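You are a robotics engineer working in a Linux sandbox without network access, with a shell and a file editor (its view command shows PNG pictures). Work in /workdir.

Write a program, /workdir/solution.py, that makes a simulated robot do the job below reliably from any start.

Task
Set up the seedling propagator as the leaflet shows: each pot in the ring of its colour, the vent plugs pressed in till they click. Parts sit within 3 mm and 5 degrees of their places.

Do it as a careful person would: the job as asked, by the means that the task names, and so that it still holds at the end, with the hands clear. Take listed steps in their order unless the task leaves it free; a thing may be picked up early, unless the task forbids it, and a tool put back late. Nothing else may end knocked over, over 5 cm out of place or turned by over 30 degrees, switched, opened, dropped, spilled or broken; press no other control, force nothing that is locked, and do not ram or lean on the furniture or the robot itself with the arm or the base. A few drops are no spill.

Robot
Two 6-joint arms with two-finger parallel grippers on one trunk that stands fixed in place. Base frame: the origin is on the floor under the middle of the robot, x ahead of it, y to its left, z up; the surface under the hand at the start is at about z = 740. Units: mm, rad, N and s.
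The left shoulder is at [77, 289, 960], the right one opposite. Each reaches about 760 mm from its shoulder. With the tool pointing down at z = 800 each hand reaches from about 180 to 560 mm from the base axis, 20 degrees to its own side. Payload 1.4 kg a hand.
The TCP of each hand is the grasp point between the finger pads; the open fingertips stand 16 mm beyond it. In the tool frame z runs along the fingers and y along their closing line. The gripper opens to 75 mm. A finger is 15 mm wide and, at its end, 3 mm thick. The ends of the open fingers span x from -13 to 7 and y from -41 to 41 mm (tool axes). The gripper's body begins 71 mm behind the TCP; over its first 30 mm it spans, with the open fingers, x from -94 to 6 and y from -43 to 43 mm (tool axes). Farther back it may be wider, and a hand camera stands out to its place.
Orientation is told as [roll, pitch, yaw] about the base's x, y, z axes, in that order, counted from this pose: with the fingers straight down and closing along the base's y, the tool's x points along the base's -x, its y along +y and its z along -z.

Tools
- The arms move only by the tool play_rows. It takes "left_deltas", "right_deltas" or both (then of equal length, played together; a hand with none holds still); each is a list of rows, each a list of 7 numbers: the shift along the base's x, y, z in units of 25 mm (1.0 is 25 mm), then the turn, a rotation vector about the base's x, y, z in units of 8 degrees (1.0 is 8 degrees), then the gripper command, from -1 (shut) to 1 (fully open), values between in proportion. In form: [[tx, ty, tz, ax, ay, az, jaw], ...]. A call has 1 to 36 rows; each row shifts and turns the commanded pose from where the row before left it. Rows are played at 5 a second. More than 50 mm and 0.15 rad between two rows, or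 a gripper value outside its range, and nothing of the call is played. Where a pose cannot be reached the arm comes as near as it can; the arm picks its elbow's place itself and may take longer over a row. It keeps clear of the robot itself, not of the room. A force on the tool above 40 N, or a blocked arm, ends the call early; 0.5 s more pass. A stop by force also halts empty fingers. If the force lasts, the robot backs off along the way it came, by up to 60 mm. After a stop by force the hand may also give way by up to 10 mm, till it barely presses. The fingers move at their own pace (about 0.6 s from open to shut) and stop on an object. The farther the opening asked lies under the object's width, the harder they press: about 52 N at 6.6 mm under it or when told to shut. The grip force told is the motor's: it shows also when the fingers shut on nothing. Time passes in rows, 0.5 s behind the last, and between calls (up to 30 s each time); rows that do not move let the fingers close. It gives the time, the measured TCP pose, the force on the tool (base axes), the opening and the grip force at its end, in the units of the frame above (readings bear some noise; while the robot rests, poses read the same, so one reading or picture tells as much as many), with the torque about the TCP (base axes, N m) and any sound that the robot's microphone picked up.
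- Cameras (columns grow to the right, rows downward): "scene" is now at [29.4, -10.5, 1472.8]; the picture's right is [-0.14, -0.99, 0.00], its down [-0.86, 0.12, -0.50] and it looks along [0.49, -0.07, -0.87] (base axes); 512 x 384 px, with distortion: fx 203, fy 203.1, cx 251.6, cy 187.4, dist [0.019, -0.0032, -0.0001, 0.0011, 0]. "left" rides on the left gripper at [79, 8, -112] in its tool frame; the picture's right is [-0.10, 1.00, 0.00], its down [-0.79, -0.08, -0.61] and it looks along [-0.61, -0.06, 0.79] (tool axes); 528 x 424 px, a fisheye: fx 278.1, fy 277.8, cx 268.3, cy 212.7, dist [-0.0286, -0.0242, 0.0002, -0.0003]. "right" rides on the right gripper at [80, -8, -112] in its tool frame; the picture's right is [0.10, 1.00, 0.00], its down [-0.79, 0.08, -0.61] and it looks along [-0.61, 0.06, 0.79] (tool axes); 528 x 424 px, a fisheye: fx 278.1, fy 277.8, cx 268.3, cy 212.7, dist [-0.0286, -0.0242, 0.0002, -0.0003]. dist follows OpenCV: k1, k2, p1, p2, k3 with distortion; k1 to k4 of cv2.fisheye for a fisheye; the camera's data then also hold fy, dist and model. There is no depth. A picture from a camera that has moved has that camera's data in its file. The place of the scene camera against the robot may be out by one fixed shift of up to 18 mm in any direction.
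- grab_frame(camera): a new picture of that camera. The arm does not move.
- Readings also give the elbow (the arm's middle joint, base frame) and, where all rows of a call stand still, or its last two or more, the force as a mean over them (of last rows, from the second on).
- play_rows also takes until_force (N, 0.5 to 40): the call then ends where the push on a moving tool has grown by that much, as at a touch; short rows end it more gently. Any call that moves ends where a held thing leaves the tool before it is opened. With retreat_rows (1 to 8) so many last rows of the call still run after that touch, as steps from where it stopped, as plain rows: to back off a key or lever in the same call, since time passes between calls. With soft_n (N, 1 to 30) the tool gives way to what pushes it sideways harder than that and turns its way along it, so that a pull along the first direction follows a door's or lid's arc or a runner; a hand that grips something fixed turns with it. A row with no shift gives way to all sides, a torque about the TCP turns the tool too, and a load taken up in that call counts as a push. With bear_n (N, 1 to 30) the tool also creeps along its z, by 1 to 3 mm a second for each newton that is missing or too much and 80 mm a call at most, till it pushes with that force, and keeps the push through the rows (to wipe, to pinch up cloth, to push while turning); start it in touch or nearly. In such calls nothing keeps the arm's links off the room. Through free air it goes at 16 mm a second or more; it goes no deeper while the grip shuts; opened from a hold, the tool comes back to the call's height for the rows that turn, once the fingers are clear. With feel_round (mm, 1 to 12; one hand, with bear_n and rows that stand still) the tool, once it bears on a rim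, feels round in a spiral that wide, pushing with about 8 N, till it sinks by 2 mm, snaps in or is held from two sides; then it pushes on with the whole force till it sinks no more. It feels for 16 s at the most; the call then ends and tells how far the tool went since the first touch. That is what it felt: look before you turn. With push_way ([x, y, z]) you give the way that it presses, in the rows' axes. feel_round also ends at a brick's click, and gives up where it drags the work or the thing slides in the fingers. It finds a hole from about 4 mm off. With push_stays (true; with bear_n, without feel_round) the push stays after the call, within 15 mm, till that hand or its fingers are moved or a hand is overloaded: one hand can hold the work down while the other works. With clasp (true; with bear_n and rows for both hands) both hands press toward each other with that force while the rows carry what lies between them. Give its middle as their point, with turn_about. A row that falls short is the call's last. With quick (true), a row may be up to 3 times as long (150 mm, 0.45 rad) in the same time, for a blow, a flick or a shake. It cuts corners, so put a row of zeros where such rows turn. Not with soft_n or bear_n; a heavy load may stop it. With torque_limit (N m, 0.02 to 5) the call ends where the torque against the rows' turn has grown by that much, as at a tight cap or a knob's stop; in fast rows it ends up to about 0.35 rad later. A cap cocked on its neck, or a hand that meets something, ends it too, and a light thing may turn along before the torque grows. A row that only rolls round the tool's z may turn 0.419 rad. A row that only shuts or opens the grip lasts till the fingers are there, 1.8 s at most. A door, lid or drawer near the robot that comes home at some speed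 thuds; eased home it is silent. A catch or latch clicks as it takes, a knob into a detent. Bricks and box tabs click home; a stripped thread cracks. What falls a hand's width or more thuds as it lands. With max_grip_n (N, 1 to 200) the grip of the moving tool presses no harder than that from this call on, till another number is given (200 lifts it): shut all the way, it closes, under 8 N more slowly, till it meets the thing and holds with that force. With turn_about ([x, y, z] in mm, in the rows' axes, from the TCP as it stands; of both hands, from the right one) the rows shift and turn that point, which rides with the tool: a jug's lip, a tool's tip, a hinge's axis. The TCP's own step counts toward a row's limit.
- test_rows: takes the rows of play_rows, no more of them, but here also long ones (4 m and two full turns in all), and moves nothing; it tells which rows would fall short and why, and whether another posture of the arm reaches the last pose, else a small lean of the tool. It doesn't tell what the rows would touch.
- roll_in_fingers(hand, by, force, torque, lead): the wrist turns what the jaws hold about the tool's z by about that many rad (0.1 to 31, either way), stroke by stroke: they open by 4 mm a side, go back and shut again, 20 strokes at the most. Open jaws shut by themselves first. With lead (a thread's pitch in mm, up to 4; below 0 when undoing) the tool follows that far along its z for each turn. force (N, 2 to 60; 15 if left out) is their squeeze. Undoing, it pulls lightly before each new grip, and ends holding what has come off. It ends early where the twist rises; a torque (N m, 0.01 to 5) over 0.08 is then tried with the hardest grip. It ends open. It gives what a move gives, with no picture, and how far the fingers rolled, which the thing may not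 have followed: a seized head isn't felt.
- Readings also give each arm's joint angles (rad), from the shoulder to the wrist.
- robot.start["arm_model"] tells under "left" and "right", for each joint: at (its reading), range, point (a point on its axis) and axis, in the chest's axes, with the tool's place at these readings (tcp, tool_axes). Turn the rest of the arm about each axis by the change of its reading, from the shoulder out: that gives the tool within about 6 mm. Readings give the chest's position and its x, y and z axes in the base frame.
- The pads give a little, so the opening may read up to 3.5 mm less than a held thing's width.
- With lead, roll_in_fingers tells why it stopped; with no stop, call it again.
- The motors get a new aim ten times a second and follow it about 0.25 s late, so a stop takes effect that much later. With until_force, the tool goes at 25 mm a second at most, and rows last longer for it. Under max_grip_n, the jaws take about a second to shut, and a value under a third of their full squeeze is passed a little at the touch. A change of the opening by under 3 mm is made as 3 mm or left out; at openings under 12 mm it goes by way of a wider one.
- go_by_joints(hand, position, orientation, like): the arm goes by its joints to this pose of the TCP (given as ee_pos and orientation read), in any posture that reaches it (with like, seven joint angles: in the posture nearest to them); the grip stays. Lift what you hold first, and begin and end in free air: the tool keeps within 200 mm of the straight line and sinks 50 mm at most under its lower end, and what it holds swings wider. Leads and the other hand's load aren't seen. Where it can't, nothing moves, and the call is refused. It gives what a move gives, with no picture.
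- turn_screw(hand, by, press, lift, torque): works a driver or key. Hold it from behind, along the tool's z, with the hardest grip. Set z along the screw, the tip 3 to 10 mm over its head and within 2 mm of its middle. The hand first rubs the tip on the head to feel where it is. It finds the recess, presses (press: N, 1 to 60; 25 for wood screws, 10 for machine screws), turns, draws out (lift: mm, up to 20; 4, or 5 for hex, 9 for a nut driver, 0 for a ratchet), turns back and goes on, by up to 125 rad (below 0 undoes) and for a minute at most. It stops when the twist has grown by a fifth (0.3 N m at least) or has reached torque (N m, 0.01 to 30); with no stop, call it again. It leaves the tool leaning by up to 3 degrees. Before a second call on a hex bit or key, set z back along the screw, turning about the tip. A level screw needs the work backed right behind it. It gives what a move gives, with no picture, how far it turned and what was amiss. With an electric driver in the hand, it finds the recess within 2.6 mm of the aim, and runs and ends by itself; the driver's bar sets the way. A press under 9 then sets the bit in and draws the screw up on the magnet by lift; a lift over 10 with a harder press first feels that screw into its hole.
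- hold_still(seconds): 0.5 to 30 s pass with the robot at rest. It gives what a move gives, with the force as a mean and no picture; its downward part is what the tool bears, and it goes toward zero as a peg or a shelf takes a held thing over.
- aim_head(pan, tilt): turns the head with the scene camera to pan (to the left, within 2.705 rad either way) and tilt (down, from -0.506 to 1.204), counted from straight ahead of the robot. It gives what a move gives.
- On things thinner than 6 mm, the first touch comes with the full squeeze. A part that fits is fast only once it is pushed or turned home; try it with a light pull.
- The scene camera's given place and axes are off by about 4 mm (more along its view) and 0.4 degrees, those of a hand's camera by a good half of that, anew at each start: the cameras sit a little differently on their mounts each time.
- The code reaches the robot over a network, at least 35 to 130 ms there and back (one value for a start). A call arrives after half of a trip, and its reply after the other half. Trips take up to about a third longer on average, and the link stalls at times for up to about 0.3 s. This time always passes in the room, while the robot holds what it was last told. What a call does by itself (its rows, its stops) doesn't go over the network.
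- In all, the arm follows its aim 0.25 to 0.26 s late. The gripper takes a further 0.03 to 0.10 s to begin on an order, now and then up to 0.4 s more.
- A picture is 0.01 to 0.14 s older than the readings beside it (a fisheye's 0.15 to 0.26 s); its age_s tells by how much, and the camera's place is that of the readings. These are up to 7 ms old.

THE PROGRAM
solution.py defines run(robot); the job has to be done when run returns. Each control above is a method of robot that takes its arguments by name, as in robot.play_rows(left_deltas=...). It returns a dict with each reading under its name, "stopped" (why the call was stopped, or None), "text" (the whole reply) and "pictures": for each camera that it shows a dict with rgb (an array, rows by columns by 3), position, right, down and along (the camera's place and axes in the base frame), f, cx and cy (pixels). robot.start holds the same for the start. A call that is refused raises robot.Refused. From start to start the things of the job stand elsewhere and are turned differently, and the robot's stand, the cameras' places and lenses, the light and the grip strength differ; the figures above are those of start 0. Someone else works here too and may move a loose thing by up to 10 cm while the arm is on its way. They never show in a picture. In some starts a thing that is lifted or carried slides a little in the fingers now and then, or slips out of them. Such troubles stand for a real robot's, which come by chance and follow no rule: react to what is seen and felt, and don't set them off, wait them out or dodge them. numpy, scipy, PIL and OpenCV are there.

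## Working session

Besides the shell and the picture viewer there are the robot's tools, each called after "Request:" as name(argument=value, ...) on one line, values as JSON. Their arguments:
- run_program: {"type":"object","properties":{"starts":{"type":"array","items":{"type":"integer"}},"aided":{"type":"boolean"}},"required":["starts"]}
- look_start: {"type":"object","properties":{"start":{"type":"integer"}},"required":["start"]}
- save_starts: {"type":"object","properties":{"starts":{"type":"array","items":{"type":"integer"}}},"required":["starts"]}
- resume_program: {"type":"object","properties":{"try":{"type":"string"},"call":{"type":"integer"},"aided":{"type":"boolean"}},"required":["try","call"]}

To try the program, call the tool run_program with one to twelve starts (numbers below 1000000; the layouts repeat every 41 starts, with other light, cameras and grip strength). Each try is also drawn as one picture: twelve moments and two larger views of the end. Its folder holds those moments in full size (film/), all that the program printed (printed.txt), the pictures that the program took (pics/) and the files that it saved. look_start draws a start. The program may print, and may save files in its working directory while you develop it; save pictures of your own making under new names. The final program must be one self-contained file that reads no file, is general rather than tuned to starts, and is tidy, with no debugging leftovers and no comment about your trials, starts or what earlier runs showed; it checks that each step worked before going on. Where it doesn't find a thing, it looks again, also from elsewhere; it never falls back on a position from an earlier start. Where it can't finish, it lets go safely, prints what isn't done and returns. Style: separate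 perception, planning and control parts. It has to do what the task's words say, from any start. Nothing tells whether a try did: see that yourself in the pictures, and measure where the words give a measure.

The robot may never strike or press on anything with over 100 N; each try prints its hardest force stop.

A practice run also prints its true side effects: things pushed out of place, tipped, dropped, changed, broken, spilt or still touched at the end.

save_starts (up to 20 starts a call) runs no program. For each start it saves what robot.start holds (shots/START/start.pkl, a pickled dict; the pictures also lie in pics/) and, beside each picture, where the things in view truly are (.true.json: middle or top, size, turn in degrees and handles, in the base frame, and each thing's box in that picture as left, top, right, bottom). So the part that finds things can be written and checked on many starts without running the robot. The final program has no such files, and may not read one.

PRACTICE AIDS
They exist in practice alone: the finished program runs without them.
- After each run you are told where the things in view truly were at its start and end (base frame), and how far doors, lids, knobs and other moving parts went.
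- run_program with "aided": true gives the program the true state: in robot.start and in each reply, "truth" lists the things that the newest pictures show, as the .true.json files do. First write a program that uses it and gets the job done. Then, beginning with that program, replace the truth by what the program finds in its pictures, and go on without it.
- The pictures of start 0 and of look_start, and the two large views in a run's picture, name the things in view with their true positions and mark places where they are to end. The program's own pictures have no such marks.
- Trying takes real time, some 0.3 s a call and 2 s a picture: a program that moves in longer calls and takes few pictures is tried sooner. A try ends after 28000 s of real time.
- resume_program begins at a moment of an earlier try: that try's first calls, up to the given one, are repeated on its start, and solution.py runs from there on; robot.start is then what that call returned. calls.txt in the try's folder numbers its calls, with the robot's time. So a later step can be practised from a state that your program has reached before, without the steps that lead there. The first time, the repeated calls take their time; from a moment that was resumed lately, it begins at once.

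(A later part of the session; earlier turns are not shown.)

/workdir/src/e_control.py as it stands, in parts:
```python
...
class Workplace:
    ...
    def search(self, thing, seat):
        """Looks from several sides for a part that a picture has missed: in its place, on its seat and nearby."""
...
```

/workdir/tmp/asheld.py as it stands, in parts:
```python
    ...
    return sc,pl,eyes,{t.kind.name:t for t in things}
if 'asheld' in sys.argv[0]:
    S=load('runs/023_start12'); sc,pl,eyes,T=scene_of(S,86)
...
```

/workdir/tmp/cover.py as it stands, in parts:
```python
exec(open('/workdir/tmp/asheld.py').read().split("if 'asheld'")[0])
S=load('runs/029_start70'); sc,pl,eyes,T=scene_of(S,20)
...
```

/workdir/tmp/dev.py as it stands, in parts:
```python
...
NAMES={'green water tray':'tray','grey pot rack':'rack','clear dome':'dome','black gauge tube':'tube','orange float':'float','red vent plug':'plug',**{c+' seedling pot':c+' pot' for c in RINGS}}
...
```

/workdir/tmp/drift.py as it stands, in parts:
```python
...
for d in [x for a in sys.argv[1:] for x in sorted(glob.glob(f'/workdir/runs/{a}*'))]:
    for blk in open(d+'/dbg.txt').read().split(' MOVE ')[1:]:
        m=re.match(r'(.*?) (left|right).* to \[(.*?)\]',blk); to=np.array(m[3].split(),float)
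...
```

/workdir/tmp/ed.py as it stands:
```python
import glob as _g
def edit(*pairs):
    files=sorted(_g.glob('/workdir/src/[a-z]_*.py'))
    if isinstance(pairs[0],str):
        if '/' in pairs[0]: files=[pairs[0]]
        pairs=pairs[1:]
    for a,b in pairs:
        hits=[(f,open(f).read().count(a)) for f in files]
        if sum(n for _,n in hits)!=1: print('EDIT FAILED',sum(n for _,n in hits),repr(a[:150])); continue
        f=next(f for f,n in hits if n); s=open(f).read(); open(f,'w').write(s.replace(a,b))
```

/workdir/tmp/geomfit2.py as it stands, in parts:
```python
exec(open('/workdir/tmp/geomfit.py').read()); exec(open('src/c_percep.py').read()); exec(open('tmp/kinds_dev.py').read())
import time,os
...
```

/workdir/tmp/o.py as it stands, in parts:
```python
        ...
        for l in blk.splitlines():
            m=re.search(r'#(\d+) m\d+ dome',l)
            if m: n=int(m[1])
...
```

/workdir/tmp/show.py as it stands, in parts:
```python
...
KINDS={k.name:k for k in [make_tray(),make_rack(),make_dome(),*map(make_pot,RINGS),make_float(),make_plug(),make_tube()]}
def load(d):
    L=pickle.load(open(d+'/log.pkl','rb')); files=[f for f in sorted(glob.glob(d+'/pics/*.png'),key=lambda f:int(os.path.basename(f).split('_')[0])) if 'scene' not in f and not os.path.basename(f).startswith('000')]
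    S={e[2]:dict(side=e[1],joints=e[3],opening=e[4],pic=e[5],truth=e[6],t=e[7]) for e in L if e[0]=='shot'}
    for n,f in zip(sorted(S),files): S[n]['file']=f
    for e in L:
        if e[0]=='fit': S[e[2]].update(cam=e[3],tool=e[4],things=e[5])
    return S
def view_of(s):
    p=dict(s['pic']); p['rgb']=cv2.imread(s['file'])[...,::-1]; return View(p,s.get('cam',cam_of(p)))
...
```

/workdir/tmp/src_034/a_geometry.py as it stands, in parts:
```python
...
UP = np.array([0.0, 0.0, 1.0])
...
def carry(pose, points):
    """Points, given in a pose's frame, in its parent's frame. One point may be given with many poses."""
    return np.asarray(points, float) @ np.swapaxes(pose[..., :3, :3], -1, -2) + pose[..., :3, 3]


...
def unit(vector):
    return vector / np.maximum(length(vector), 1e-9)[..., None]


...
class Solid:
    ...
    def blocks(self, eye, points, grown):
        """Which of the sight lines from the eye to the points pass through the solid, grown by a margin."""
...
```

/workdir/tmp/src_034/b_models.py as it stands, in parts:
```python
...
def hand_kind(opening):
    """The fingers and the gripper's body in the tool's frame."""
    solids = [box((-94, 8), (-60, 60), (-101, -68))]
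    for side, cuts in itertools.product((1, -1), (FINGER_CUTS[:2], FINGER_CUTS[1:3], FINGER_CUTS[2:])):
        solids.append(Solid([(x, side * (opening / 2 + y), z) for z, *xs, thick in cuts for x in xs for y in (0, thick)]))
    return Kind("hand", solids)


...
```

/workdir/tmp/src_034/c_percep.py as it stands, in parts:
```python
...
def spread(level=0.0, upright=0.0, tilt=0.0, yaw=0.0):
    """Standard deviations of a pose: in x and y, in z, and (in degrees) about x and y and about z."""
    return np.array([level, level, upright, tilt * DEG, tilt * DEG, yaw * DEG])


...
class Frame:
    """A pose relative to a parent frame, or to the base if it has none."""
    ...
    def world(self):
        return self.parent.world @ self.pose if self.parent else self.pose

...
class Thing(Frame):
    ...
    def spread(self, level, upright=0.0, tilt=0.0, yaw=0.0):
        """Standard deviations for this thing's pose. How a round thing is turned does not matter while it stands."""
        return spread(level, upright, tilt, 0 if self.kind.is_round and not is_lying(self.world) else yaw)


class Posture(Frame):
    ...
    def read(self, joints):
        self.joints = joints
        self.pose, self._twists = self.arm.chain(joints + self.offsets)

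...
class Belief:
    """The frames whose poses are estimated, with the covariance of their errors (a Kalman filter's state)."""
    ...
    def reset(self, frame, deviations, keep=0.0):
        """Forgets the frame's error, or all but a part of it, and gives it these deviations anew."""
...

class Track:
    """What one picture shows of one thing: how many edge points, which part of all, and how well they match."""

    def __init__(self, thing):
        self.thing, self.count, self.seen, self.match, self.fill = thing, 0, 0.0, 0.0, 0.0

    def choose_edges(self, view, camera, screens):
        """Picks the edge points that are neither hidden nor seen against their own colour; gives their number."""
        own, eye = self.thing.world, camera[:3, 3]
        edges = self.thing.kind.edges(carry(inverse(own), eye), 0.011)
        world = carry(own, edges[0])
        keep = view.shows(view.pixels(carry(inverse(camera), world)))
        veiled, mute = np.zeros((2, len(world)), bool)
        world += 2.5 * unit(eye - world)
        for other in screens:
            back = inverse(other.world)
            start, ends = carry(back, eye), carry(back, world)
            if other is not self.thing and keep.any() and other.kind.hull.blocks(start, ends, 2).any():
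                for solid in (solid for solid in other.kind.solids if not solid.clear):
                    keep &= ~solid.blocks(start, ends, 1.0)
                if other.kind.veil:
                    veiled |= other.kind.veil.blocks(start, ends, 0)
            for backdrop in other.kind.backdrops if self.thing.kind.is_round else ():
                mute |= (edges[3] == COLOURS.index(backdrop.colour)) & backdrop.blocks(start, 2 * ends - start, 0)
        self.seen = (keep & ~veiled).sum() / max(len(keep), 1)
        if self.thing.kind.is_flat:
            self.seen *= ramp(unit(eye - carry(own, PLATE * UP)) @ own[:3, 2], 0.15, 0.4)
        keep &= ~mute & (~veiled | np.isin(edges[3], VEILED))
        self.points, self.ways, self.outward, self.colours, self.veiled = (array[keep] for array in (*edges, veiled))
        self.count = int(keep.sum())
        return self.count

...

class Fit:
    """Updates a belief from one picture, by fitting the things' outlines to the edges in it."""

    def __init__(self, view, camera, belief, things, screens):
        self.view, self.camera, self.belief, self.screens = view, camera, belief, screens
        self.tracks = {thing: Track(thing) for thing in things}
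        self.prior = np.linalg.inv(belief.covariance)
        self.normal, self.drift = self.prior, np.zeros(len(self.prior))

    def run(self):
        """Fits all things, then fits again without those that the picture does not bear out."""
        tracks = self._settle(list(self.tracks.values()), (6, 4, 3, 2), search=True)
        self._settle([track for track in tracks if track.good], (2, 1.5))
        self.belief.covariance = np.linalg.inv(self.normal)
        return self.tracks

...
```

View /workdir/tmp/m.png

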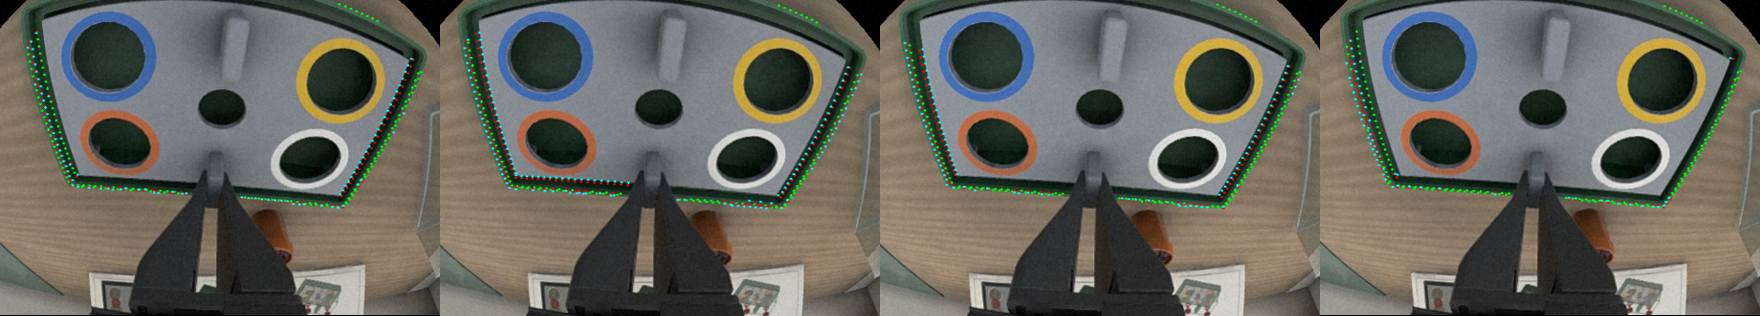

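```bash
cd /workdir && export OMP_NUM_THREADS=1 OPENBLAS_NUM_THREADS=1 && cat tmp/dev.py | head -20; cat > tmp/rb3.py <<'EOF'
exec(open('/workdir/tmp/asheld.py').read().split("if 'asheld'")[0])
import re,inspect
cases=[]
for d in sorted(glob.glob('runs/02[89]*')+glob.glob('runs/03*')):
    try: T=open(d+'/dbg.txt').read()
    except: continue
    for blk in T.split(' MOVE ')[1:]:
        if not blk.startswith('rack') or ' down [' not in blk: continue
        S=load(d); ns=[]
        for l in blk.split(' down ')[0].splitlines():
            m=re.search(r'#(\d+) m\d+ ',l)
            if m: n=int(m[1])
            if ' entered ' in l: ns.append(n)
        if len(ns)==2 and S[ns[1]]['truth']: cases.append((d[5:],S[ns[1]],view_of(S[ns[1]])))
src=open('src/c_percep.py').read(); body=src[src.index('class Track'):src.index('class Fit')]
for variant in sys.argv[1:]:
    exec(body.replace('solid.blocks(start, ends, 1.0)',f'solid.blocks(start, ends, {variant} if other.kind.is_flat else 1.0)'))
    rows=[]
    for name,s,v in cases:
        W={k:T for k,T,*_ in s['things']}; tr,rk=Thing(KINDS['tray'],pose=W['tray']),Thing(KINDS['rack'],pose=W['rack']); cam=Frame(pose=s['cam'])
        B=Belief(); B.reset(tr,spread(1.5,0.01,0.01,1)); B.reset(rk,spread(1.5,1,0.5,1)); B.reset(cam,spread(0.01,1.5,0.3,0.01))
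        t=Fit(v,cam,B,[tr,rk],[tr,rk,Thing(hand_kind(round(s['opening'])),pose=s['tool'])]).run()
        TT={NAMES.get(x['name']):x for x in s['truth']}; ah=unit((tr.world[:3,3]-s['cam'][:3,3])*[1,1,0]); ac=np.cross(UP,ah)
        e=(carry(rk.world,22*UP)-TT['rack']['centre'])-(carry(tr.world,17*UP)-TT['tray']['centre'])
        e0=(carry(W['rack'],22*UP)-TT['rack']['centre'])-(carry(W['tray'],17*UP)-TT['tray']['centre'])
        rows.append([e@ah,e@ac,e[2],t[tr].match,t[tr].count,e0@ah,e0@ac,e0[2]])
    rows=np.array(rows); np.set_printoptions(precision=2); print(variant,len(rows),'mean',rows.mean(0),'sd',rows.std(0),'max',np.abs(rows[:,0]).max().round(1))
EOF
python tmp/rb3.py 1 2 3 4 6
```

```text
import os,glob,pickle,json,sys,time
for _f in sorted(glob.glob(os.environ.get('SRC','/workdir/src')+'/[a-z]_*.py')): exec(compile(open(_f).read(),_f,'exec'))
sys.path.insert(0,'/workdir/tmp'); from mont import mont
np.set_printoptions(precision=2,suppress=True,linewidth=170)
LAY=pickle.load(open('/workdir/tmp/layouts.pkl','rb'))
NAMES={'green water tray':'tray','grey pot rack':'rack','clear dome':'dome','black gauge tube':'tube','orange float':'float','red vent plug':'plug',**{c+' seedling pot':c+' pot' for c in RINGS}}
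def truth(s): return [(NAMES[t['name']],make_pose([*t['centre'][:2],740],about_z(t['yaw']*DEG))) for t in LAY[s%41] if t['name'] in NAMES]
def cam_of(p): return make_pose(p['position'],turn(turn_vector(np.array([p['right'],p['down'],p['along']],float).T)))
def tool_of(r,s): return make_pose(r[s+'_ee_pos'],Rotation.from_euler('xyz',r[s+'_orientation']).as_matrix()@FINGERS_DOWN)
def dots(rgb,uvs,scale=2,box=None):
    im=cv2.resize(rgb.astype(np.uint8)[...,::-1],None,fx=scale,fy=scale,interpolation=cv2.INTER_CUBIC)
    for uv,col in uvs:
        for u in uv:
            if np.all(np.abs(u)<2000): cv2.circle(im,tuple(np.round(((u+0.5)*scale-0.5)*16).astype(int)),10,col,-1,cv2.LINE_AA,4)
    if box is not None: im=im[max(0,int(box[1]*scale)):int(box[3]*scale),max(0,int(box[0]*scale)):int(box[2]*scale)]
    return im
1 39 mean [ -0.15  -0.27  -0.26   0.72 301.72  -0.23  -0.27  -0.21] sd [ 1.29  0.79  0.79  0.09 86.21  1.04  0.77  0.58] max 4.7
2 39 mean [  0.12  -0.2   -0.54   0.78 281.44  -0.23  -0.27  -0.21] sd [ 1.18  0.63  0.57  0.09 86.34  1.04  0.77  0.58] max 4.7
3 39 mean [  0.22  -0.1   -0.67   0.81 268.59  -0.23  -0.27  -0.21] sd [ 1.08  0.63  0.55  0.1  84.25  1.04  0.77  0.58] max 4.7
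4 39 mean [  0.24  -0.13  -0.66   0.82 254.1   -0.23  -0.27  -0.21] sd [ 1.18  0.72  0.66  0.09 83.13  1.04  0.77  0.58] max 5.5
6 39 mean [ -0.3    0.01  -0.01   0.81 161.05  -0.23  -0.27  -0.21] sd [ 1.09  0.95  0.9   0.22 98.47  1.04  0.78  0.58] max 5.4
```

```bash
cd /workdir && export OMP_NUM_THREADS=1 OPENBLAS_NUM_THREADS=1 && cat >> tmp/rb3.py <<'EOF'
    ALL=globals().setdefault('ALL',[]); ALL.append(rows)
for k,(name,s,v) in enumerate(cases): print(name.ljust(12),ALL[0][k,5:],*[a[k,:4] for a in ALL])
EOF
python tmp/rb3.py 1 3
```

```text
1 39 mean [ -0.15  -0.27  -0.26   0.72 301.72  -0.23  -0.27  -0.21] sd [ 1.29  0.79  0.79  0.09 86.21  1.04  0.77  0.58] max 4.7
3 39 mean [  0.22  -0.1   -0.67   0.81 268.59  -0.23  -0.27  -0.21] sd [ 1.08  0.63  0.55  0.1  84.25  1.04  0.77  0.58] max 4.7
028_start0   [-2.35 -1.52  0.57] [-4.71 -1.4   1.06  0.65] [-4.71 -1.42  1.04  0.66]
028_start19  [-0.34 -0.08 -0.77] [-0.21 -0.29 -0.84  0.73] [-0.13 -0.26 -0.96  0.83]
028_start22  [-0.69 -0.22 -0.17] [ 0.62 -0.21 -0.84  0.75] [ 0.7  -0.12 -0.98  0.83]
028_start25  [-1.79 -0.5  -0.13] [ 0.22 -0.36 -0.92  0.82] [ 0.28 -0.24 -0.99  0.86]
028_start5   [ 1.35 -0.26 -1.05] [ 1.81 -0.07 -1.45  0.7 ] [ 1.82 -0.03 -1.48  0.8 ]
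028_start6   [-0.21  0.05 -0.09] [ 0.59 -0.38 -0.08  0.72] [ 0.95  0.26 -0.68  0.83]
029_start43  [ 1.05  0.18 -0.82] [ 1.22  0.45 -0.84  0.83] [ 1.21  0.4  -0.85  0.83]
029_start45  [-0.57 -0.29 -0.55] [-0.5  -0.28 -0.74  0.69] [-0.36 -0.21 -0.83  0.9 ]
029_start48  [ 0.34  1.03 -0.04] [0.33 0.83 0.04 0.81] [ 0.58  0.98 -0.36  0.84]
029_start50  [ 0.88 -0.79 -0.39] [ 0.98 -0.8  -0.51  0.81] [ 1.17 -0.53 -0.7   0.84]
029_start57  [-0.79  0.06  0.07] [-1.32 -0.43  1.15  0.73] [-0.39 -0.02 -0.63  0.85]
029_start59  [-0.46 -0.7   0.28] [-0.64 -0.93  0.39  0.65] [ 0.34 -0.07 -0.56  0.79]
029_start61  [0.9  0.77 0.02] [ 0.93  0.71 -0.06  0.71] [ 1.02  0.59 -0.24  0.8 ]
029_start65  [-1.37 -1.14  0.48] [-2.08 -2.13  1.29  0.57] [-0.82 -0.71 -0.28  0.78]
029_start68  [-0.15 -0.84 -0.  ] [-0.05 -0.86 -0.09  0.85] [ 0.03 -0.86 -0.19  0.88]
030_start10  [ 0.65 -1.05  0.71] [ 0.67 -1.    0.76  0.72] [ 0.93 -0.85  0.38  0.82]
030_start16  [-0.78 -1.51  1.19] [-1.13 -1.41  1.36  0.61] [ 0.93  0.02 -0.53  0.84]
030_start3   [ 0.14  0.15 -0.97] [ 0.21  0.31 -1.09  0.72] [ 0.23  0.22 -1.29  0.91]
030_start7   [ 0.32  0.86 -0.66] [ 0.53  0.72 -0.97  0.86] [ 0.68  0.53 -1.2   0.86]
031_start10  [-1.01  1.48  0.71] [-2.09  1.94  1.4   0.7 ] [ 0.28  0.33 -0.37  0.8 ]
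031_start12  [-2.37 -2.01  0.08] [-1.19 -1.21 -0.97  0.66] [-1.   -1.18 -1.15  0.69]
031_start16  [ 0.27 -0.17 -0.38] [ 0.3  -0.18 -0.43  0.8 ] [ 0.32 -0.1  -0.46  0.85]
032_start10  [ 0.43 -1.3  -0.45] [ 0.53 -1.22 -0.64  0.77] [ 0.63 -1.1  -0.79  0.88]
032_start12  [-0.95  0.35 -0.7 ] [-2.74 -0.93  0.64  0.59] [-0.57  0.54 -1.27  0.8 ]
032_start16  [-0.73  0.04  0.43] [-0.57  0.43  0.22  0.77] [-0.49  0.44  0.08  0.87]
032_start3   [-0.16 -0.11 -0.75] [ 0.15 -0.06 -0.78  0.56] [ 0.05  0.04 -0.96  0.81]
034_start69  [-3.2  -0.84  0.61] [-1.87 -0.5  -0.18  0.59] [-0.99  0.16 -1.06  0.82]
034_start70  [-0.28  0.01 -0.44] [-0.16  0.04 -0.62  0.76] [-0.02  0.02 -0.87  0.85]
034_start83  [-0.41  0.14  0.22] [-0.44  0.11  0.35  0.86] [-0.24  0.51  0.14  0.9 ]
034_start84  [ 0.3   0.97 -0.73] [ 0.5   1.18 -0.8   0.82] [ 0.53  1.03 -0.84  0.85]
034_start86  [-0.89 -1.7   0.22] [-0.76 -1.56 -0.08  0.78] [-1.04 -2.04  0.34  0.83]
034_start88  [ 1.5   0.07 -1.18] [ 1.53  0.08 -1.25  0.68] [ 1.62  0.18 -1.51  0.81]
034_start90  [ 0.89 -0.19 -0.16] [ 1.   -0.2  -0.2   0.84] [ 1.13 -0.16 -0.37  0.85]
034_start93  [-1.02 -0.47  0.34] [-1.13 -0.53  0.39  0.68] [-0.2   0.23 -0.71  0.78]
034_start93  [ 0.64 -0.32 -1.05] [ 0.77 -0.29 -1.31  0.84] [ 0.82 -0.36 -1.5   0.93]
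034_start95  [ 1.26  0.63 -0.98] [ 1.65  0.51 -1.28  0.49] [ 1.71  0.49 -1.31  0.5 ]
034_start96  [ 0.6  -0.08 -0.73] [ 0.84  0.02 -0.79  0.74] [ 0.89  0.09 -0.87  0.72]
034_start97  [ 0.25 -0.24 -0.51] [ 0.47  0.07 -0.75  0.54] [ 0.35 -0.22 -0.53  0.4 ]
034_start99  [-0.26 -0.91 -0.42] [ 0.   -0.7  -0.51  0.78] [ 0.14 -0.27 -0.61  0.79]
```

```bash
cd /workdir && export OMP_NUM_THREADS=1 OPENBLAS_NUM_THREADS=1 && cat > tmp/e.py <<'EOF'
exec(open('tmp/ed.py').read())
edit(
('''keep &= ~solid.blocks(start, ends, 1.0)''','''keep &= ~solid.blocks(start, ends, 3.0 if other.kind.is_flat else 1.0)'''))
EOF
python tmp/e.py; for r in 028_start0 034_start95 034_start97 034_start86; do grep -B2 -m2 "entered" runs/$r/dbg.txt | grep "#" | tail -1 | cut -c1-150; done
```

```text
 251.1   #31 m5 rack 600/0.99 e[-2.2  0.1  0.6]y-0.2t0.2/0 tray 163/0.78 e[ 0.2  1.6 -0. ]y-0.2t0.0/0
 224.2   #38 m3 rack 434/0.50 e[ 2.2 -0.5 -1. ]y-0.4t0.4/1 tray 373/0.46 e[ 1.   0.2 -0. ]y-0.4t0.0/0
 188.5   #30 m3 rack 464/0.85 e[ 0.8 -0.1 -0.3]y-0.3t0.4/0 tray 222/0.52 e[ 0.5 -0.3  0.3]y-0.2t0.1/0
 148.3   #22 m5 rack 611/1.00 e[ 0.8 -1.1  0.2]y0.1t0.6/1 tray 193/0.76 e[ 1.2  0.8 -0. ]y-0.8t0.0/0
```

```bash
cd /workdir && export OMP_NUM_THREADS=1 OPENBLAS_NUM_THREADS=1 && python tmp/pts.py 028_start0 tray 240 31; cp tmp/m.png tmp/m1.png;  python tmp/pts.py 034_start95 tray 240 38; cp tmp/m.png tmp/m2.png; python tmp/pts.py 034_start97 tray 240 30; cp tmp/m.png tmp/m3.png; python tmp/pts.py 034_start95 rack 240 38; python - <<'EOF'
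import cv2,numpy as np
ims=[cv2.imread(f'/workdir/tmp/{n}.png') for n in('m1','m2','m3','m')]
h=max(i.shape[0] for i in ims); ims=[cv2.copyMakeBorder(i[:,:440],0,h-i.shape[0],0,0,0) for i in ims]
cv2.imwrite('/workdir/tmp/m.png',np.hstack(ims))
EOF
```

```text
31 203 0.67 0.3 0.54 fill 1.0 dist 145.0
38 361 0.41 0.58 0.83 fill 0.85 dist 191.0
30 191 0.47 0.29 0.52 fill 0.7 dist 161.0
38 434 0.5 0.82 1.0 fill 0.76 dist 186.0
```

View /workdir/tmp/m.png

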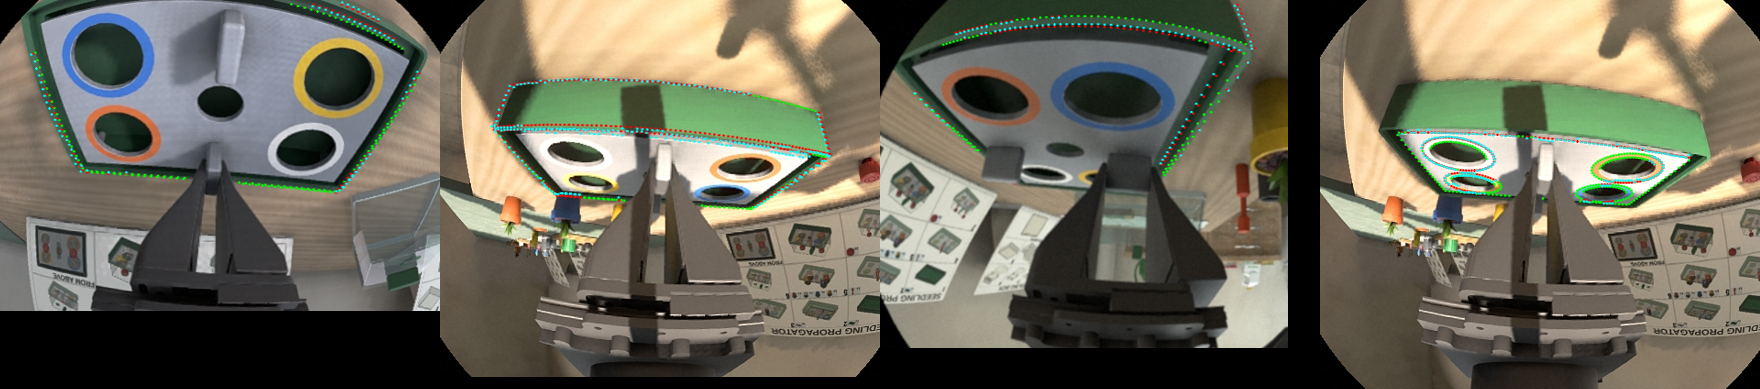

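```bash
cd /workdir && grep -A14 -m1 "MOVE dome" runs/034_start69/dbg.txt | cut -c1-170; echo; grep -A34 -m1 "MOVE white" runs/034_start95/dbg.txt | cut -c1-170; echo;  grep -A12 -m1 "MOVE orange" runs/034_start84/dbg.txt | cut -c1-170; head -16 runs/034_start95/dbg.txt | cut -c1-200; grep -B3 -A22 "SEARCH white" runs/034_start95/dbg.txt | head -30 | cut -c1-200
```

```text
 637.6 MOVE dome right w 13 tilt 30 cost 1.52 from [453. 129. 740.] to [ 440. -167.  766.] skew 0 cpu 73
 646.7   #112 m2 dome 410/0.87 e[ 2.6 -1.4  0. ]y-0.9t0.0/0 tray 0/0.00 e[ 0.7 -1.8 -0. ]y-0.1t0.0/0
 649.0   #113 m1 dome 412/0.87 e[ 2.6 -1.5  0. ]y-0.9t0.0/0 tray 0/0.00 e[ 0.8 -1.8 -0. ]y-0.1t0.0/0
 652.1   #114 m2 dome 493/0.65 e[ 2.8 -1.7  0. ]y-0.8t0.0/0 tray 0/0.00 e[ 0.8 -1.8 -0. ]y-0.1t0.0/0
 654.6 grasp miss [-0.3 -0.9 -0.1][-0.1  0.   0.1]
 655.8 closed 13.5 13
 655.8   #115 m3 dome 461/0.70 e[ 2.5 -2.  -0.2]y-0.9t0.1/0 tray 0/0.00 e[ 0.8 -1.8 -0. ]y-0.1t0.0/0
 657.6   #116 m1 dome 461/0.67 e[ 1.3 -2.3 -0.4]y-0.8t1.2/1 tray 0/0.00 e[ 0.8 -1.8 -0. ]y-0.1t0.0/0
 657.6    refit 461/0.68/t1 461/0.68/t1 False
 668.6   #117 m2 dome 458/0.29 e[-1.2  0.7  8.4]y-0.6t1.3/3 tray 9/0.95 e[ 1.4 -2.8 -0. ]y-0.0t0.0/0
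 668.6    refit 457/0.73/t3 456/0.73/t3 False
 673.7   #118 m1 dome 459/0.27 e[0.1 0.6 9.4]y-0.2t1.4/3 tray 25/0.53 e[ 1.2 -2.2 -0. ]y0.1t0.0/0
 673.7    refit 459/0.70/t3 459/0.70/t3 False
 673.7 MISHAP the dome does not show in the hand
 690.6   #119 m3 dome 452/0.87 e[ 2.5 -2.1  0.2]y-0.2t2.1/2 tray 0/0.00 e[ 1.1 -2.5 -0. ]y0.1t0.0/0

 506.7 MOVE white pot right w 42 tilt 50 cost 8.14 from [ 740. -371.  740.] to [ 559. -376.  740.] skew 0 cpu 81
 516.1   #92 m2 white pot 123/0.78 e[ 1.4 -4.4  1. ]t0.0/0
 519.1   #93 m1 white pot 175/0.53 e[ 1.4 -4.7  1. ]t0.0/0
 519.1    refit 173/0.53/t0 173/0.53/t0 False
 522.4   #94 m2 white pot 146/0.31 e[ 1.4 -4.7  1. ]t0.0/0
 522.4    refit 148/0.33/t0 147/0.33/t0 False
 524.4 AGAIN
 524.4   #95 m1 white pot 140/0.15 e[ 1.4 -4.7  1. ]t0.0/0
 524.4 MISHAP the white pot is not where it was
 524.4 SEARCH white pot
 533.3   #96 m2 white pot 42/0.69 e[ 2. -3.  1.]t0.0/0
 533.3    refit 41/0.59/t0 42/0.69/t0 False
 533.3 MOVE white pot right w 42 tilt 50 cost 9.36 from [ 740. -372.  740.] to [ 559. -376.  740.] skew 0 cpu 83
 539.5   #97 m1 white pot 135/0.74 e[ 1.6 -3.9  1. ]t0.0/0
 542.5   #98 m1 white pot 175/0.63 e[ 1.9 -4.4  1. ]t0.0/0
 542.5    refit 175/0.61/t0 175/0.62/t0 False
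 545.2   #99 m1 white pot 144/0.41 e[ 1.9 -4.4  1. ]t0.0/0
 545.2    refit 140/0.40/t0 141/0.40/t0 False
 547.0 AGAIN
 547.0   #100 m1 white pot 144/0.24 e[ 1.9 -4.4  1. ]t0.0/0
 547.0 MISHAP the white pot is not where it was
 547.0 SEARCH white pot
 555.9   #101 m2 white pot 42/0.68 e[ 2.7 -3.1  1. ]t0.0/0
 555.9    refit 42/0.66/t0 42/0.66/t0 False
 555.9 MOVE white pot right w 42 tilt 50 cost 10.48 from [ 741. -372.  740.] to [ 559. -412.  740.] skew 0 cpu 85
 562.1   #102 m1 white pot 140/0.68 e[-0.2 -4.6  1. ]t0.0/0
 562.1    refit 140/0.69/t0 140/0.70/t0 False
 565.1   #103 m1 white pot 175/0.56 e[ 0.6 -4.5  1. ]t0.0/0
 565.1    refit 175/0.58/t0 175/0.58/t0 False
 571.4   #104 m3 white pot 142/0.27 e[ 0.6 -4.5  1. ]t0.0/0
 571.4    refit 143/0.27/t0 143/0.27/t0 False
 573.3 AGAIN
 573.3   #105 m1 white pot 143/0.27 e[ 0.6 -4.5  1. ]t0.0/0
 573.3 MISHAP the white pot is not where it was
 573.3 SEARCH white pot

 272.2 MOVE orange pot right w 42 tilt 10 cost 0.22 from [ 409. -324.  740.] to [ 449. -204.  744.] skew 0 cpu 47
 279.8   #45 m2 orange pot 67/0.86 e[-0.8 -2.2 -0. ]t0.0/0 rack 183/0.97 e[-0.  -2.2 -0.2]y-0.1t0.1/0
 283.6   #46 m2 orange pot 87/0.96 e[-0.9 -2.1 -0. ]t0.0/0 rack 179/0.97 e[ 0.  -2.3 -0.2]y-0.0t0.1/0
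 285.6   #47 m1 orange pot 101/0.94 e[-0.9 -2.  -0. ]t0.0/0 rack 177/0.97 e[ 0.1 -2.3 -0.2]y-0.1t0.1/0
 293.1 grasp miss [-5.   0.3 -2.1][-0.  -0.   0.1]
 293.1 closed 60.3 42
 294.0 MISHAP the fingers missed the orange pot
 294.0 SEARCH orange pot
 301.5   #48 m9 orange pot 57/0.91 e[-0.7 -2.3 -0. ]t0.0/0
 301.5 MOVE yellow pot right w 42 tilt 20 cost 0.34 from [ 304. -514.  740.] to [ 567. -163.  744.] skew 0 cpu 50
 307.5   #49 m1 yellow pot 76/0.98 e[-1. -2.  1.]t0.0/0 rack 0/0.00 e[-0.  -2.3 -0.2]y-0.1t0.1/0
 310.1   #50 m1 yellow pot 94/0.97 e[-1.  -1.9  1. ]t0.0/0 rack 0/0.00 e[-0.  -2.3 -0.2]y-0.1t0.1/0
 312.2   #51 m1 yellow pot 106/0.96 e[-1.2 -2.1  1. ]t0.0/0 rack 0/0.00 e[-0.  -2.3 -0.2]y-0.1t0.1/0
  52.5    sightings 0.89/[ 476. -121.]t0 0.79/[ 444. -133.]t0 0.63/[ 467. -196.]t0
  52.5    sightings 0.75/[ 713. -213.]t0
  52.5    sightings 0.91/[630. 116.]t0
  52.5    sightings 0.76/[ 559. -341.]t0
  52.5    sightings 0.70/[ 460. -325.]t0
  52.5    sightings 0.72/[ 393. -465.]t0
  52.5    sightings 0.78/[386.  36.]t0
  52.5    sightings 0.91/[455. 145.]t0 0.83/[631.   3.]t0
  52.5    sightings 0.83/[631.   3.]t0
  52.5    sightings 0.21/[443. 318.]t0 0.31/[ 849. -273.]t0
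  52.5    sightings 0.82/[406. 167.]t0 0.30/[277. 272.]t0 0.30/[268. 408.]t0 0.23/[277. -27.]t0 0.30/[ 268. -299.]t0 0.45/[267. 571.]t0 0.23/[613. -24.]t0
  52.5 survey tray[ 469. -133.] rack[ 700. -217.] dome[625. 116.] yellow pot[ 559. -342.] blue pot[ 460. -325.] orange pot[ 394. -465.] float[386.  36.] plug[457. 145.] plug[630.   3.] tube[407. 167.]
 136.2    sightings 0.33/[436. 329.]t0 0.37/[ 737. -369.]t0
 136.2 survey tray[ 470. -133.] rack[ 701. -218.] dome[625. 115.] yellow pot[ 560. -342.] blue pot[ 461. -326.] orange pot[ 395. -466.] float[387.  35.] plug[457. 144.] plug[631.   2.] white pot[ 740.
 136.2 SEARCH white pot
 155.4   #25 m27 white pot 46/0.48 e[ 3.7 -1.9  1. ]t0.0/0
  52.5 survey tray[ 469. -133.] rack[ 700. -217.] dome[625. 116.] yellow pot[ 559. -342.] blue pot[ 460. -325.] orange pot[ 394. -465.] float[386.  36.] plug[457. 145.] plug[630.   3.] tube[407. 167.]
 136.2    sightings 0.33/[436. 329.]t0 0.37/[ 737. -369.]t0
 136.2 survey tray[ 470. -133.] rack[ 701. -218.] dome[625. 115.] yellow pot[ 560. -342.] blue pot[ 461. -326.] orange pot[ 395. -466.] float[387.  35.] plug[457. 144.] plug[631.   2.] white pot[ 740.
 136.2 SEARCH white pot
 155.4   #25 m27 white pot 46/0.48 e[ 3.7 -1.9  1. ]t0.0/0
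 155.4    refit 46/0.49/t0 46/0.52/t0 False
 155.4    sightings
 160.4   #26 m1 white pot 42/0.49 e[ 2.4 -2.6  1. ]t0.0/0
 160.4    refit 44/0.49/t0 44/0.49/t0 False
 160.4    sightings 0.28/[ 850. -253.]t80
 167.8   #27 m1 white pot 42/0.65 e[ 3.2 -2.4  1. ]t0.0/0
 167.8    refit 41/0.61/t0 41/0.61/t0 False
 167.8 MOVE rack right w 7 tilt 35 cost 2.93 from [ 701. -218.  740.] to [ 470. -133.  744.] skew 0 cpu 49
 178.0   #28 m1 rack 440/0.67 e[ 0.9 -0.5 -0. ]y0.1t0.0/0 tray 0/0.00 e[ 0.8 -0.  -0. ]y-0.5t0.0/0
 181.2   #29 m1 rack 439/0.74 e[ 1.1 -0.3 -0. ]y0.0t0.0/0 tray 8/0.00 e[ 0.8 -0.  -0. ]y-0.5t0.0/0
 183.0   #30 m1 rack 417/0.67 e[ 1.1 -0.1 -0. ]y0.0t0.0/0 tray 29/0.34 e[ 0.8 -0.  -0. ]y-0.5t0.0/0
 183.0 grasp miss [ 0.4 -0.3 -0.3][-0.   0.1  0. ]
 184.4 closed 7.2 7
 184.4   #31 m1 rack 434/0.71 e[ 1.3  0.  -0.1]y0.0t0.1/0 tray 29/0.42 e[ 0.8 -0.  -0. ]y-0.5t0.0/0
 186.1   #32 m1 rack 434/0.69 e[ 1.8 -0.6  0.1]y0.1t1.2/1 tray 25/0.54 e[ 0.8  0.3 -0. ]y-0.4t0.0/0
 186.1    refit 434/0.70/t1 434/0.70/t1 False
 196.8   #33 m2 rack 434/0.73 e[2.1 0.3 0.1]y0.2t0.4/0 tray 267/0.81 e[ 1.4  0.4 -0. ]y-0.5t0.0/0
 196.8    refit 434/0.73/t0 434/0.73/t0 False
 199.5   #34 m1 rack 433/0.72 e[ 1.6  0.2 -0. ]y-0.6t0.5/1 tray 270/0.78 e[ 1.5  0.1 -0. ]y-0.5t0.0/0
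 199.5    refit 433/0.72/t0 433/0.72/t0 False
 205.5   #35 m4 rack 434/0.56 e[2.1 0.1 0.1]y-0.4t0.1/0 tray 271/0.56 e[ 1.2  0.1 -0. ]y-0.4t0.0/0
--
 524.4 AGAIN
 524.4   #95 m1 white pot 140/0.15 e[ 1.4 -4.7  1. ]t0.0/0
 524.4 MISHAP the white pot is not where it was
```

```bash
cd /workdir && export OMP_NUM_THREADS=1 OPENBLAS_NUM_THREADS=1 && python tmp/pts.py 034_start95 white 130 92 93 94 95 25 26 96 106
```

```text
92 122 0.78 0.87 1.0 fill 0.65 dist 177.0
93 174 0.54 1.0 1.0 fill 0.42 dist 151.0
94 140 0.3 1.0 1.0 fill 0.27 dist 145.0
95 140 0.27 1.0 1.0 fill 0.26 dist 145.0
25 46 0.5 1.0 1.0 fill 0.59 dist 276.0
26 42 0.48 1.0 1.0 fill 0.49 dist 306.0
96 42 0.71 1.0 1.0 fill 0.73 dist 308.0
106 41 0.7 1.0 1.0 fill 0.7 dist 308.0
```

View /workdir/tmp/m.png

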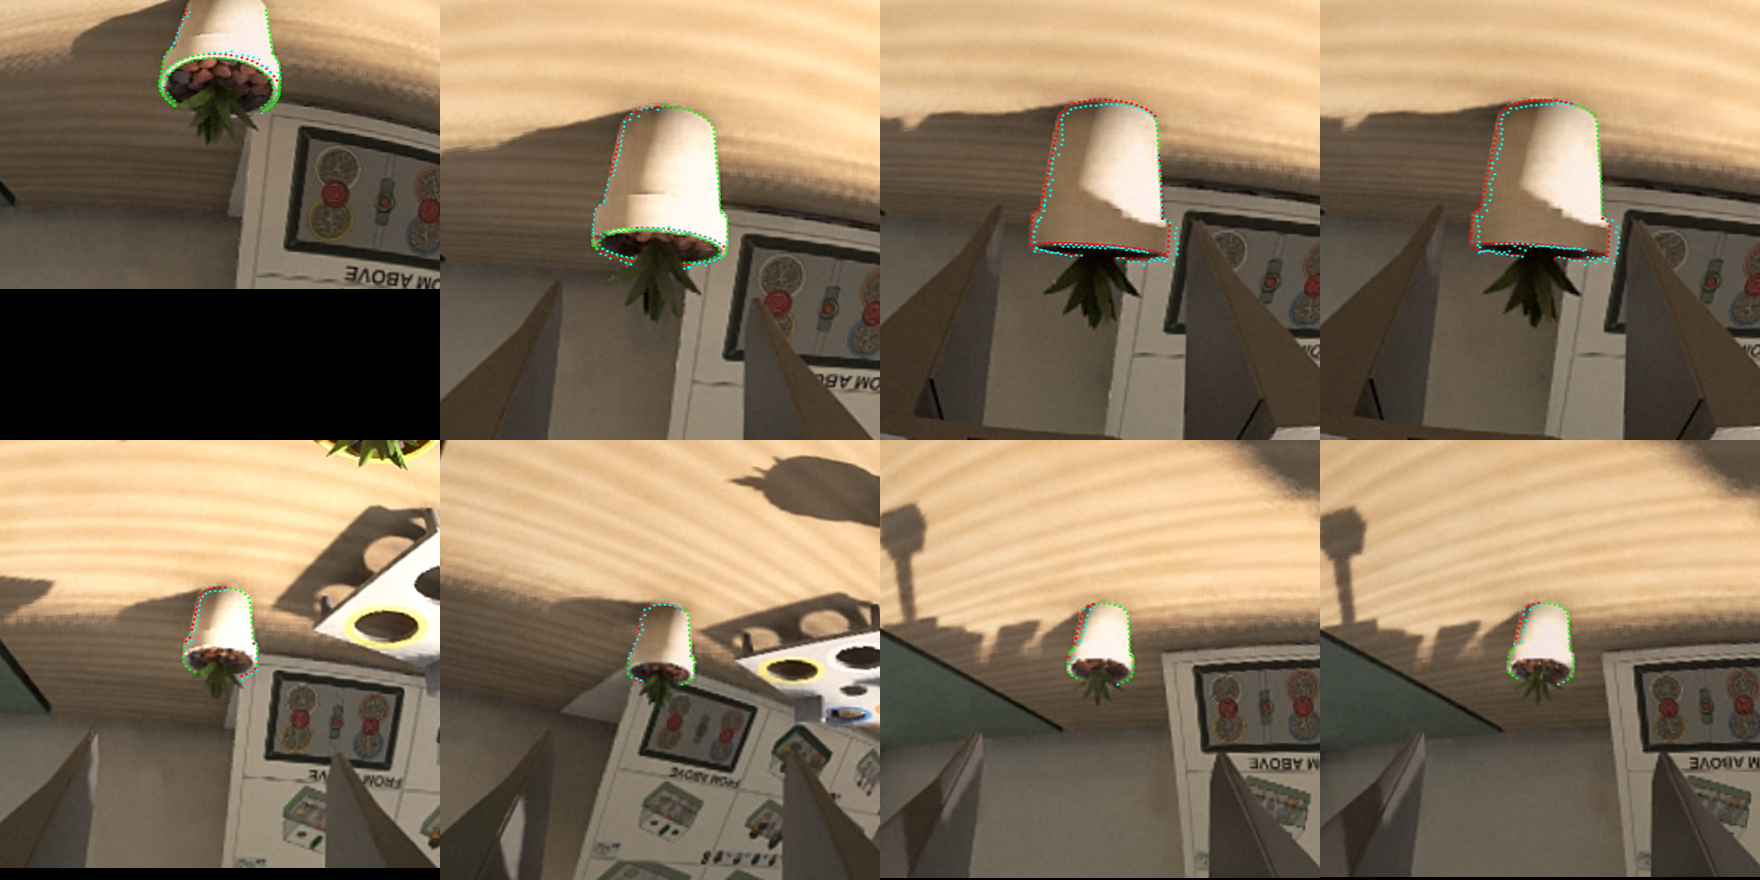

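Request:
save_starts(starts=[123,124,125,126,127,128,129,130,131,132,133,134,135,136,137,138,139,140,141,142])

```text
shots/123: start.pkl, pics/000_scene.true.json, pics/000_right.true.json, pics/000_left.true.json
shots/124: start.pkl, pics/000_scene.true.json, pics/000_right.true.json, pics/000_left.true.json
shots/125: start.pkl, pics/000_scene.true.json, pics/000_right.true.json, pics/000_left.true.json
shots/126: start.pkl, pics/000_scene.true.json, pics/000_right.true.json, pics/000_left.true.json
shots/127: start.pkl, pics/000_scene.true.json, pics/000_right.true.json, pics/000_left.true.json
shots/128: start.pkl, pics/000_scene.true.json, pics/000_right.true.json, pics/000_left.true.json
shots/129: start.pkl, pics/000_scene.true.json, pics/000_right.true.json, pics/000_left.true.json
shots/130: start.pkl, pics/000_scene.true.json, pics/000_right.true.json, pics/000_left.true.json
shots/131: start.pkl, pics/000_scene.true.json, pics/000_right.true.json, pics/000_left.true.json
shots/132: start.pkl, pics/000_scene.true.json, pics/000_right.true.json, pics/000_left.true.json
shots/133: start.pkl, pics/000_scene.true.json, pics/000_right.true.json, pics/000_left.true.json
shots/134: start.pkl, pics/000_scene.true.json, pics/000_right.true.json, pics/000_left.true.json
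shots/135: start.pkl, pics/000_scene.true.json, pics/000_right.true.json, pics/000_left.true.json
shots/136: start.pkl, pics/000_scene.true.json, pics/000_right.true.json, pics/000_left.true.json
shots/137: start.pkl, pics/000_scene.true.json, pics/000_right.true.json, pics/000_left.true.json
shots/138: start.pkl, pics/000_scene.true.json, pics/000_right.true.json, pics/000_left.true.json
shots/139: start.pkl, pics/000_scene.true.json, pics/000_right.true.json, pics/000_left.true.json
shots/140: start.pkl, pics/000_scene.true.json, pics/000_right.true.json, pics/000_left.true.json
shots/141: start.pkl, pics/000_scene.true.json, pics/000_right.true.json, pics/000_left.true.json
shots/142: start.pkl, pics/000_scene.true.json, pics/000_right.true.json, pics/000_left.true.json
```

Request:
save_starts(starts=[143,144,145,146,147,148,149,150,151,152,164,165,166,167,168,169,170,171,172,173])

```text
shots/143: start.pkl, pics/000_scene.true.json, pics/000_right.true.json, pics/000_left.true.json
shots/144: start.pkl, pics/000_scene.true.json, pics/000_right.true.json, pics/000_left.true.json
shots/145: start.pkl, pics/000_scene.true.json, pics/000_right.true.json, pics/000_left.true.json
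shots/146: start.pkl, pics/000_scene.true.json, pics/000_right.true.json, pics/000_left.true.json
shots/147: start.pkl, pics/000_scene.true.json, pics/000_right.true.json, pics/000_left.true.json
shots/148: start.pkl, pics/000_scene.true.json, pics/000_right.true.json, pics/000_left.true.json
shots/149: start.pkl, pics/000_scene.true.json, pics/000_right.true.json, pics/000_left.true.json
shots/150: start.pkl, pics/000_scene.true.json, pics/000_right.true.json, pics/000_left.true.json
shots/151: start.pkl, pics/000_scene.true.json, pics/000_right.true.json, pics/000_left.true.json
shots/152: start.pkl, pics/000_scene.true.json, pics/000_right.true.json, pics/000_left.true.json
shots/164: start.pkl, pics/000_scene.true.json, pics/000_right.true.json, pics/000_left.true.json
shots/165: start.pkl, pics/000_scene.true.json, pics/000_right.true.json, pics/000_left.true.json
shots/166: start.pkl, pics/000_scene.true.json, pics/000_right.true.json, pics/000_left.true.json
shots/167: start.pkl, pics/000_scene.true.json, pics/000_right.true.json, pics/000_left.true.json
shots/168: start.pkl, pics/000_scene.true.json, pics/000_right.true.json, pics/000_left.true.json
shots/169: start.pkl, pics/000_scene.true.json, pics/000_right.true.json, pics/000_left.true.json
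shots/170: start.pkl, pics/000_scene.true.json, pics/000_right.true.json, pics/000_left.true.json
shots/171: start.pkl, pics/000_scene.true.json, pics/000_right.true.json, pics/000_left.true.json
shots/172: start.pkl, pics/000_scene.true.json, pics/000_right.true.json, pics/000_left.true.json
shots/173: start.pkl, pics/000_scene.true.json, pics/000_right.true.json, pics/000_left.true.json
```

Request:
save_starts(starts=[174,175,176,177,178,179,180,181,182,183,184,185,186,187,188,189,190,191,192,193])

```text
shots/174: start.pkl, pics/000_scene.true.json, pics/000_right.true.json, pics/000_left.true.json
shots/175: start.pkl, pics/000_scene.true.json, pics/000_right.true.json, pics/000_left.true.json
shots/176: start.pkl, pics/000_scene.true.json, pics/000_right.true.json, pics/000_left.true.json
shots/177: start.pkl, pics/000_scene.true.json, pics/000_right.true.json, pics/000_left.true.json
shots/178: start.pkl, pics/000_scene.true.json, pics/000_right.true.json, pics/000_left.true.json
shots/179: start.pkl, pics/000_scene.true.json, pics/000_right.true.json, pics/000_left.true.json
shots/180: start.pkl, pics/000_scene.true.json, pics/000_right.true.json, pics/000_left.true.json
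shots/181: start.pkl, pics/000_scene.true.json, pics/000_right.true.json, pics/000_left.true.json
shots/182: start.pkl, pics/000_scene.true.json, pics/000_right.true.json, pics/000_left.true.json
shots/183: start.pkl, pics/000_scene.true.json, pics/000_right.true.json, pics/000_left.true.json
shots/184: start.pkl, pics/000_scene.true.json, pics/000_right.true.json, pics/000_left.true.json
shots/185: start.pkl, pics/000_scene.true.json, pics/000_right.true.json, pics/000_left.true.json
shots/186: start.pkl, pics/000_scene.true.json, pics/000_right.true.json, pics/000_left.true.json
shots/187: start.pkl, pics/000_scene.true.json, pics/000_right.true.json, pics/000_left.true.json
shots/188: start.pkl, pics/000_scene.true.json, pics/000_right.true.json, pics/000_left.true.json
shots/189: start.pkl, pics/000_scene.true.json, pics/000_right.true.json, pics/000_left.true.json
shots/190: start.pkl, pics/000_scene.true.json, pics/000_right.true.json, pics/000_left.true.json
shots/191: start.pkl, pics/000_scene.true.json, pics/000_right.true.json, pics/000_left.true.json
shots/192: start.pkl, pics/000_scene.true.json, pics/000_right.true.json, pics/000_left.true.json
shots/193: start.pkl, pics/000_scene.true.json, pics/000_right.true.json, pics/000_left.true.json
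```

```bash
cd /workdir && python - <<'EOF'
import cv2,numpy as np
ns=list(range(123,153))+list(range(164,194)); ims=[]
for n in ns:
    im=cv2.imread(f'shots/{n}/pics/000_scene.png')[70:270,90:430]; im=cv2.resize(im,(238,140),interpolation=cv2.INTER_AREA); cv2.putText(im,str(n),(2,14),0,0.5,(0,255,255),1); ims.append(im)
ims+=[ims[0]*0]*4
cv2.imwrite('tmp/m.png',np.vstack([np.hstack(ims[i:i+8]) for i in range(0,64,8)]))
EOF
```

```text
(no output)
```

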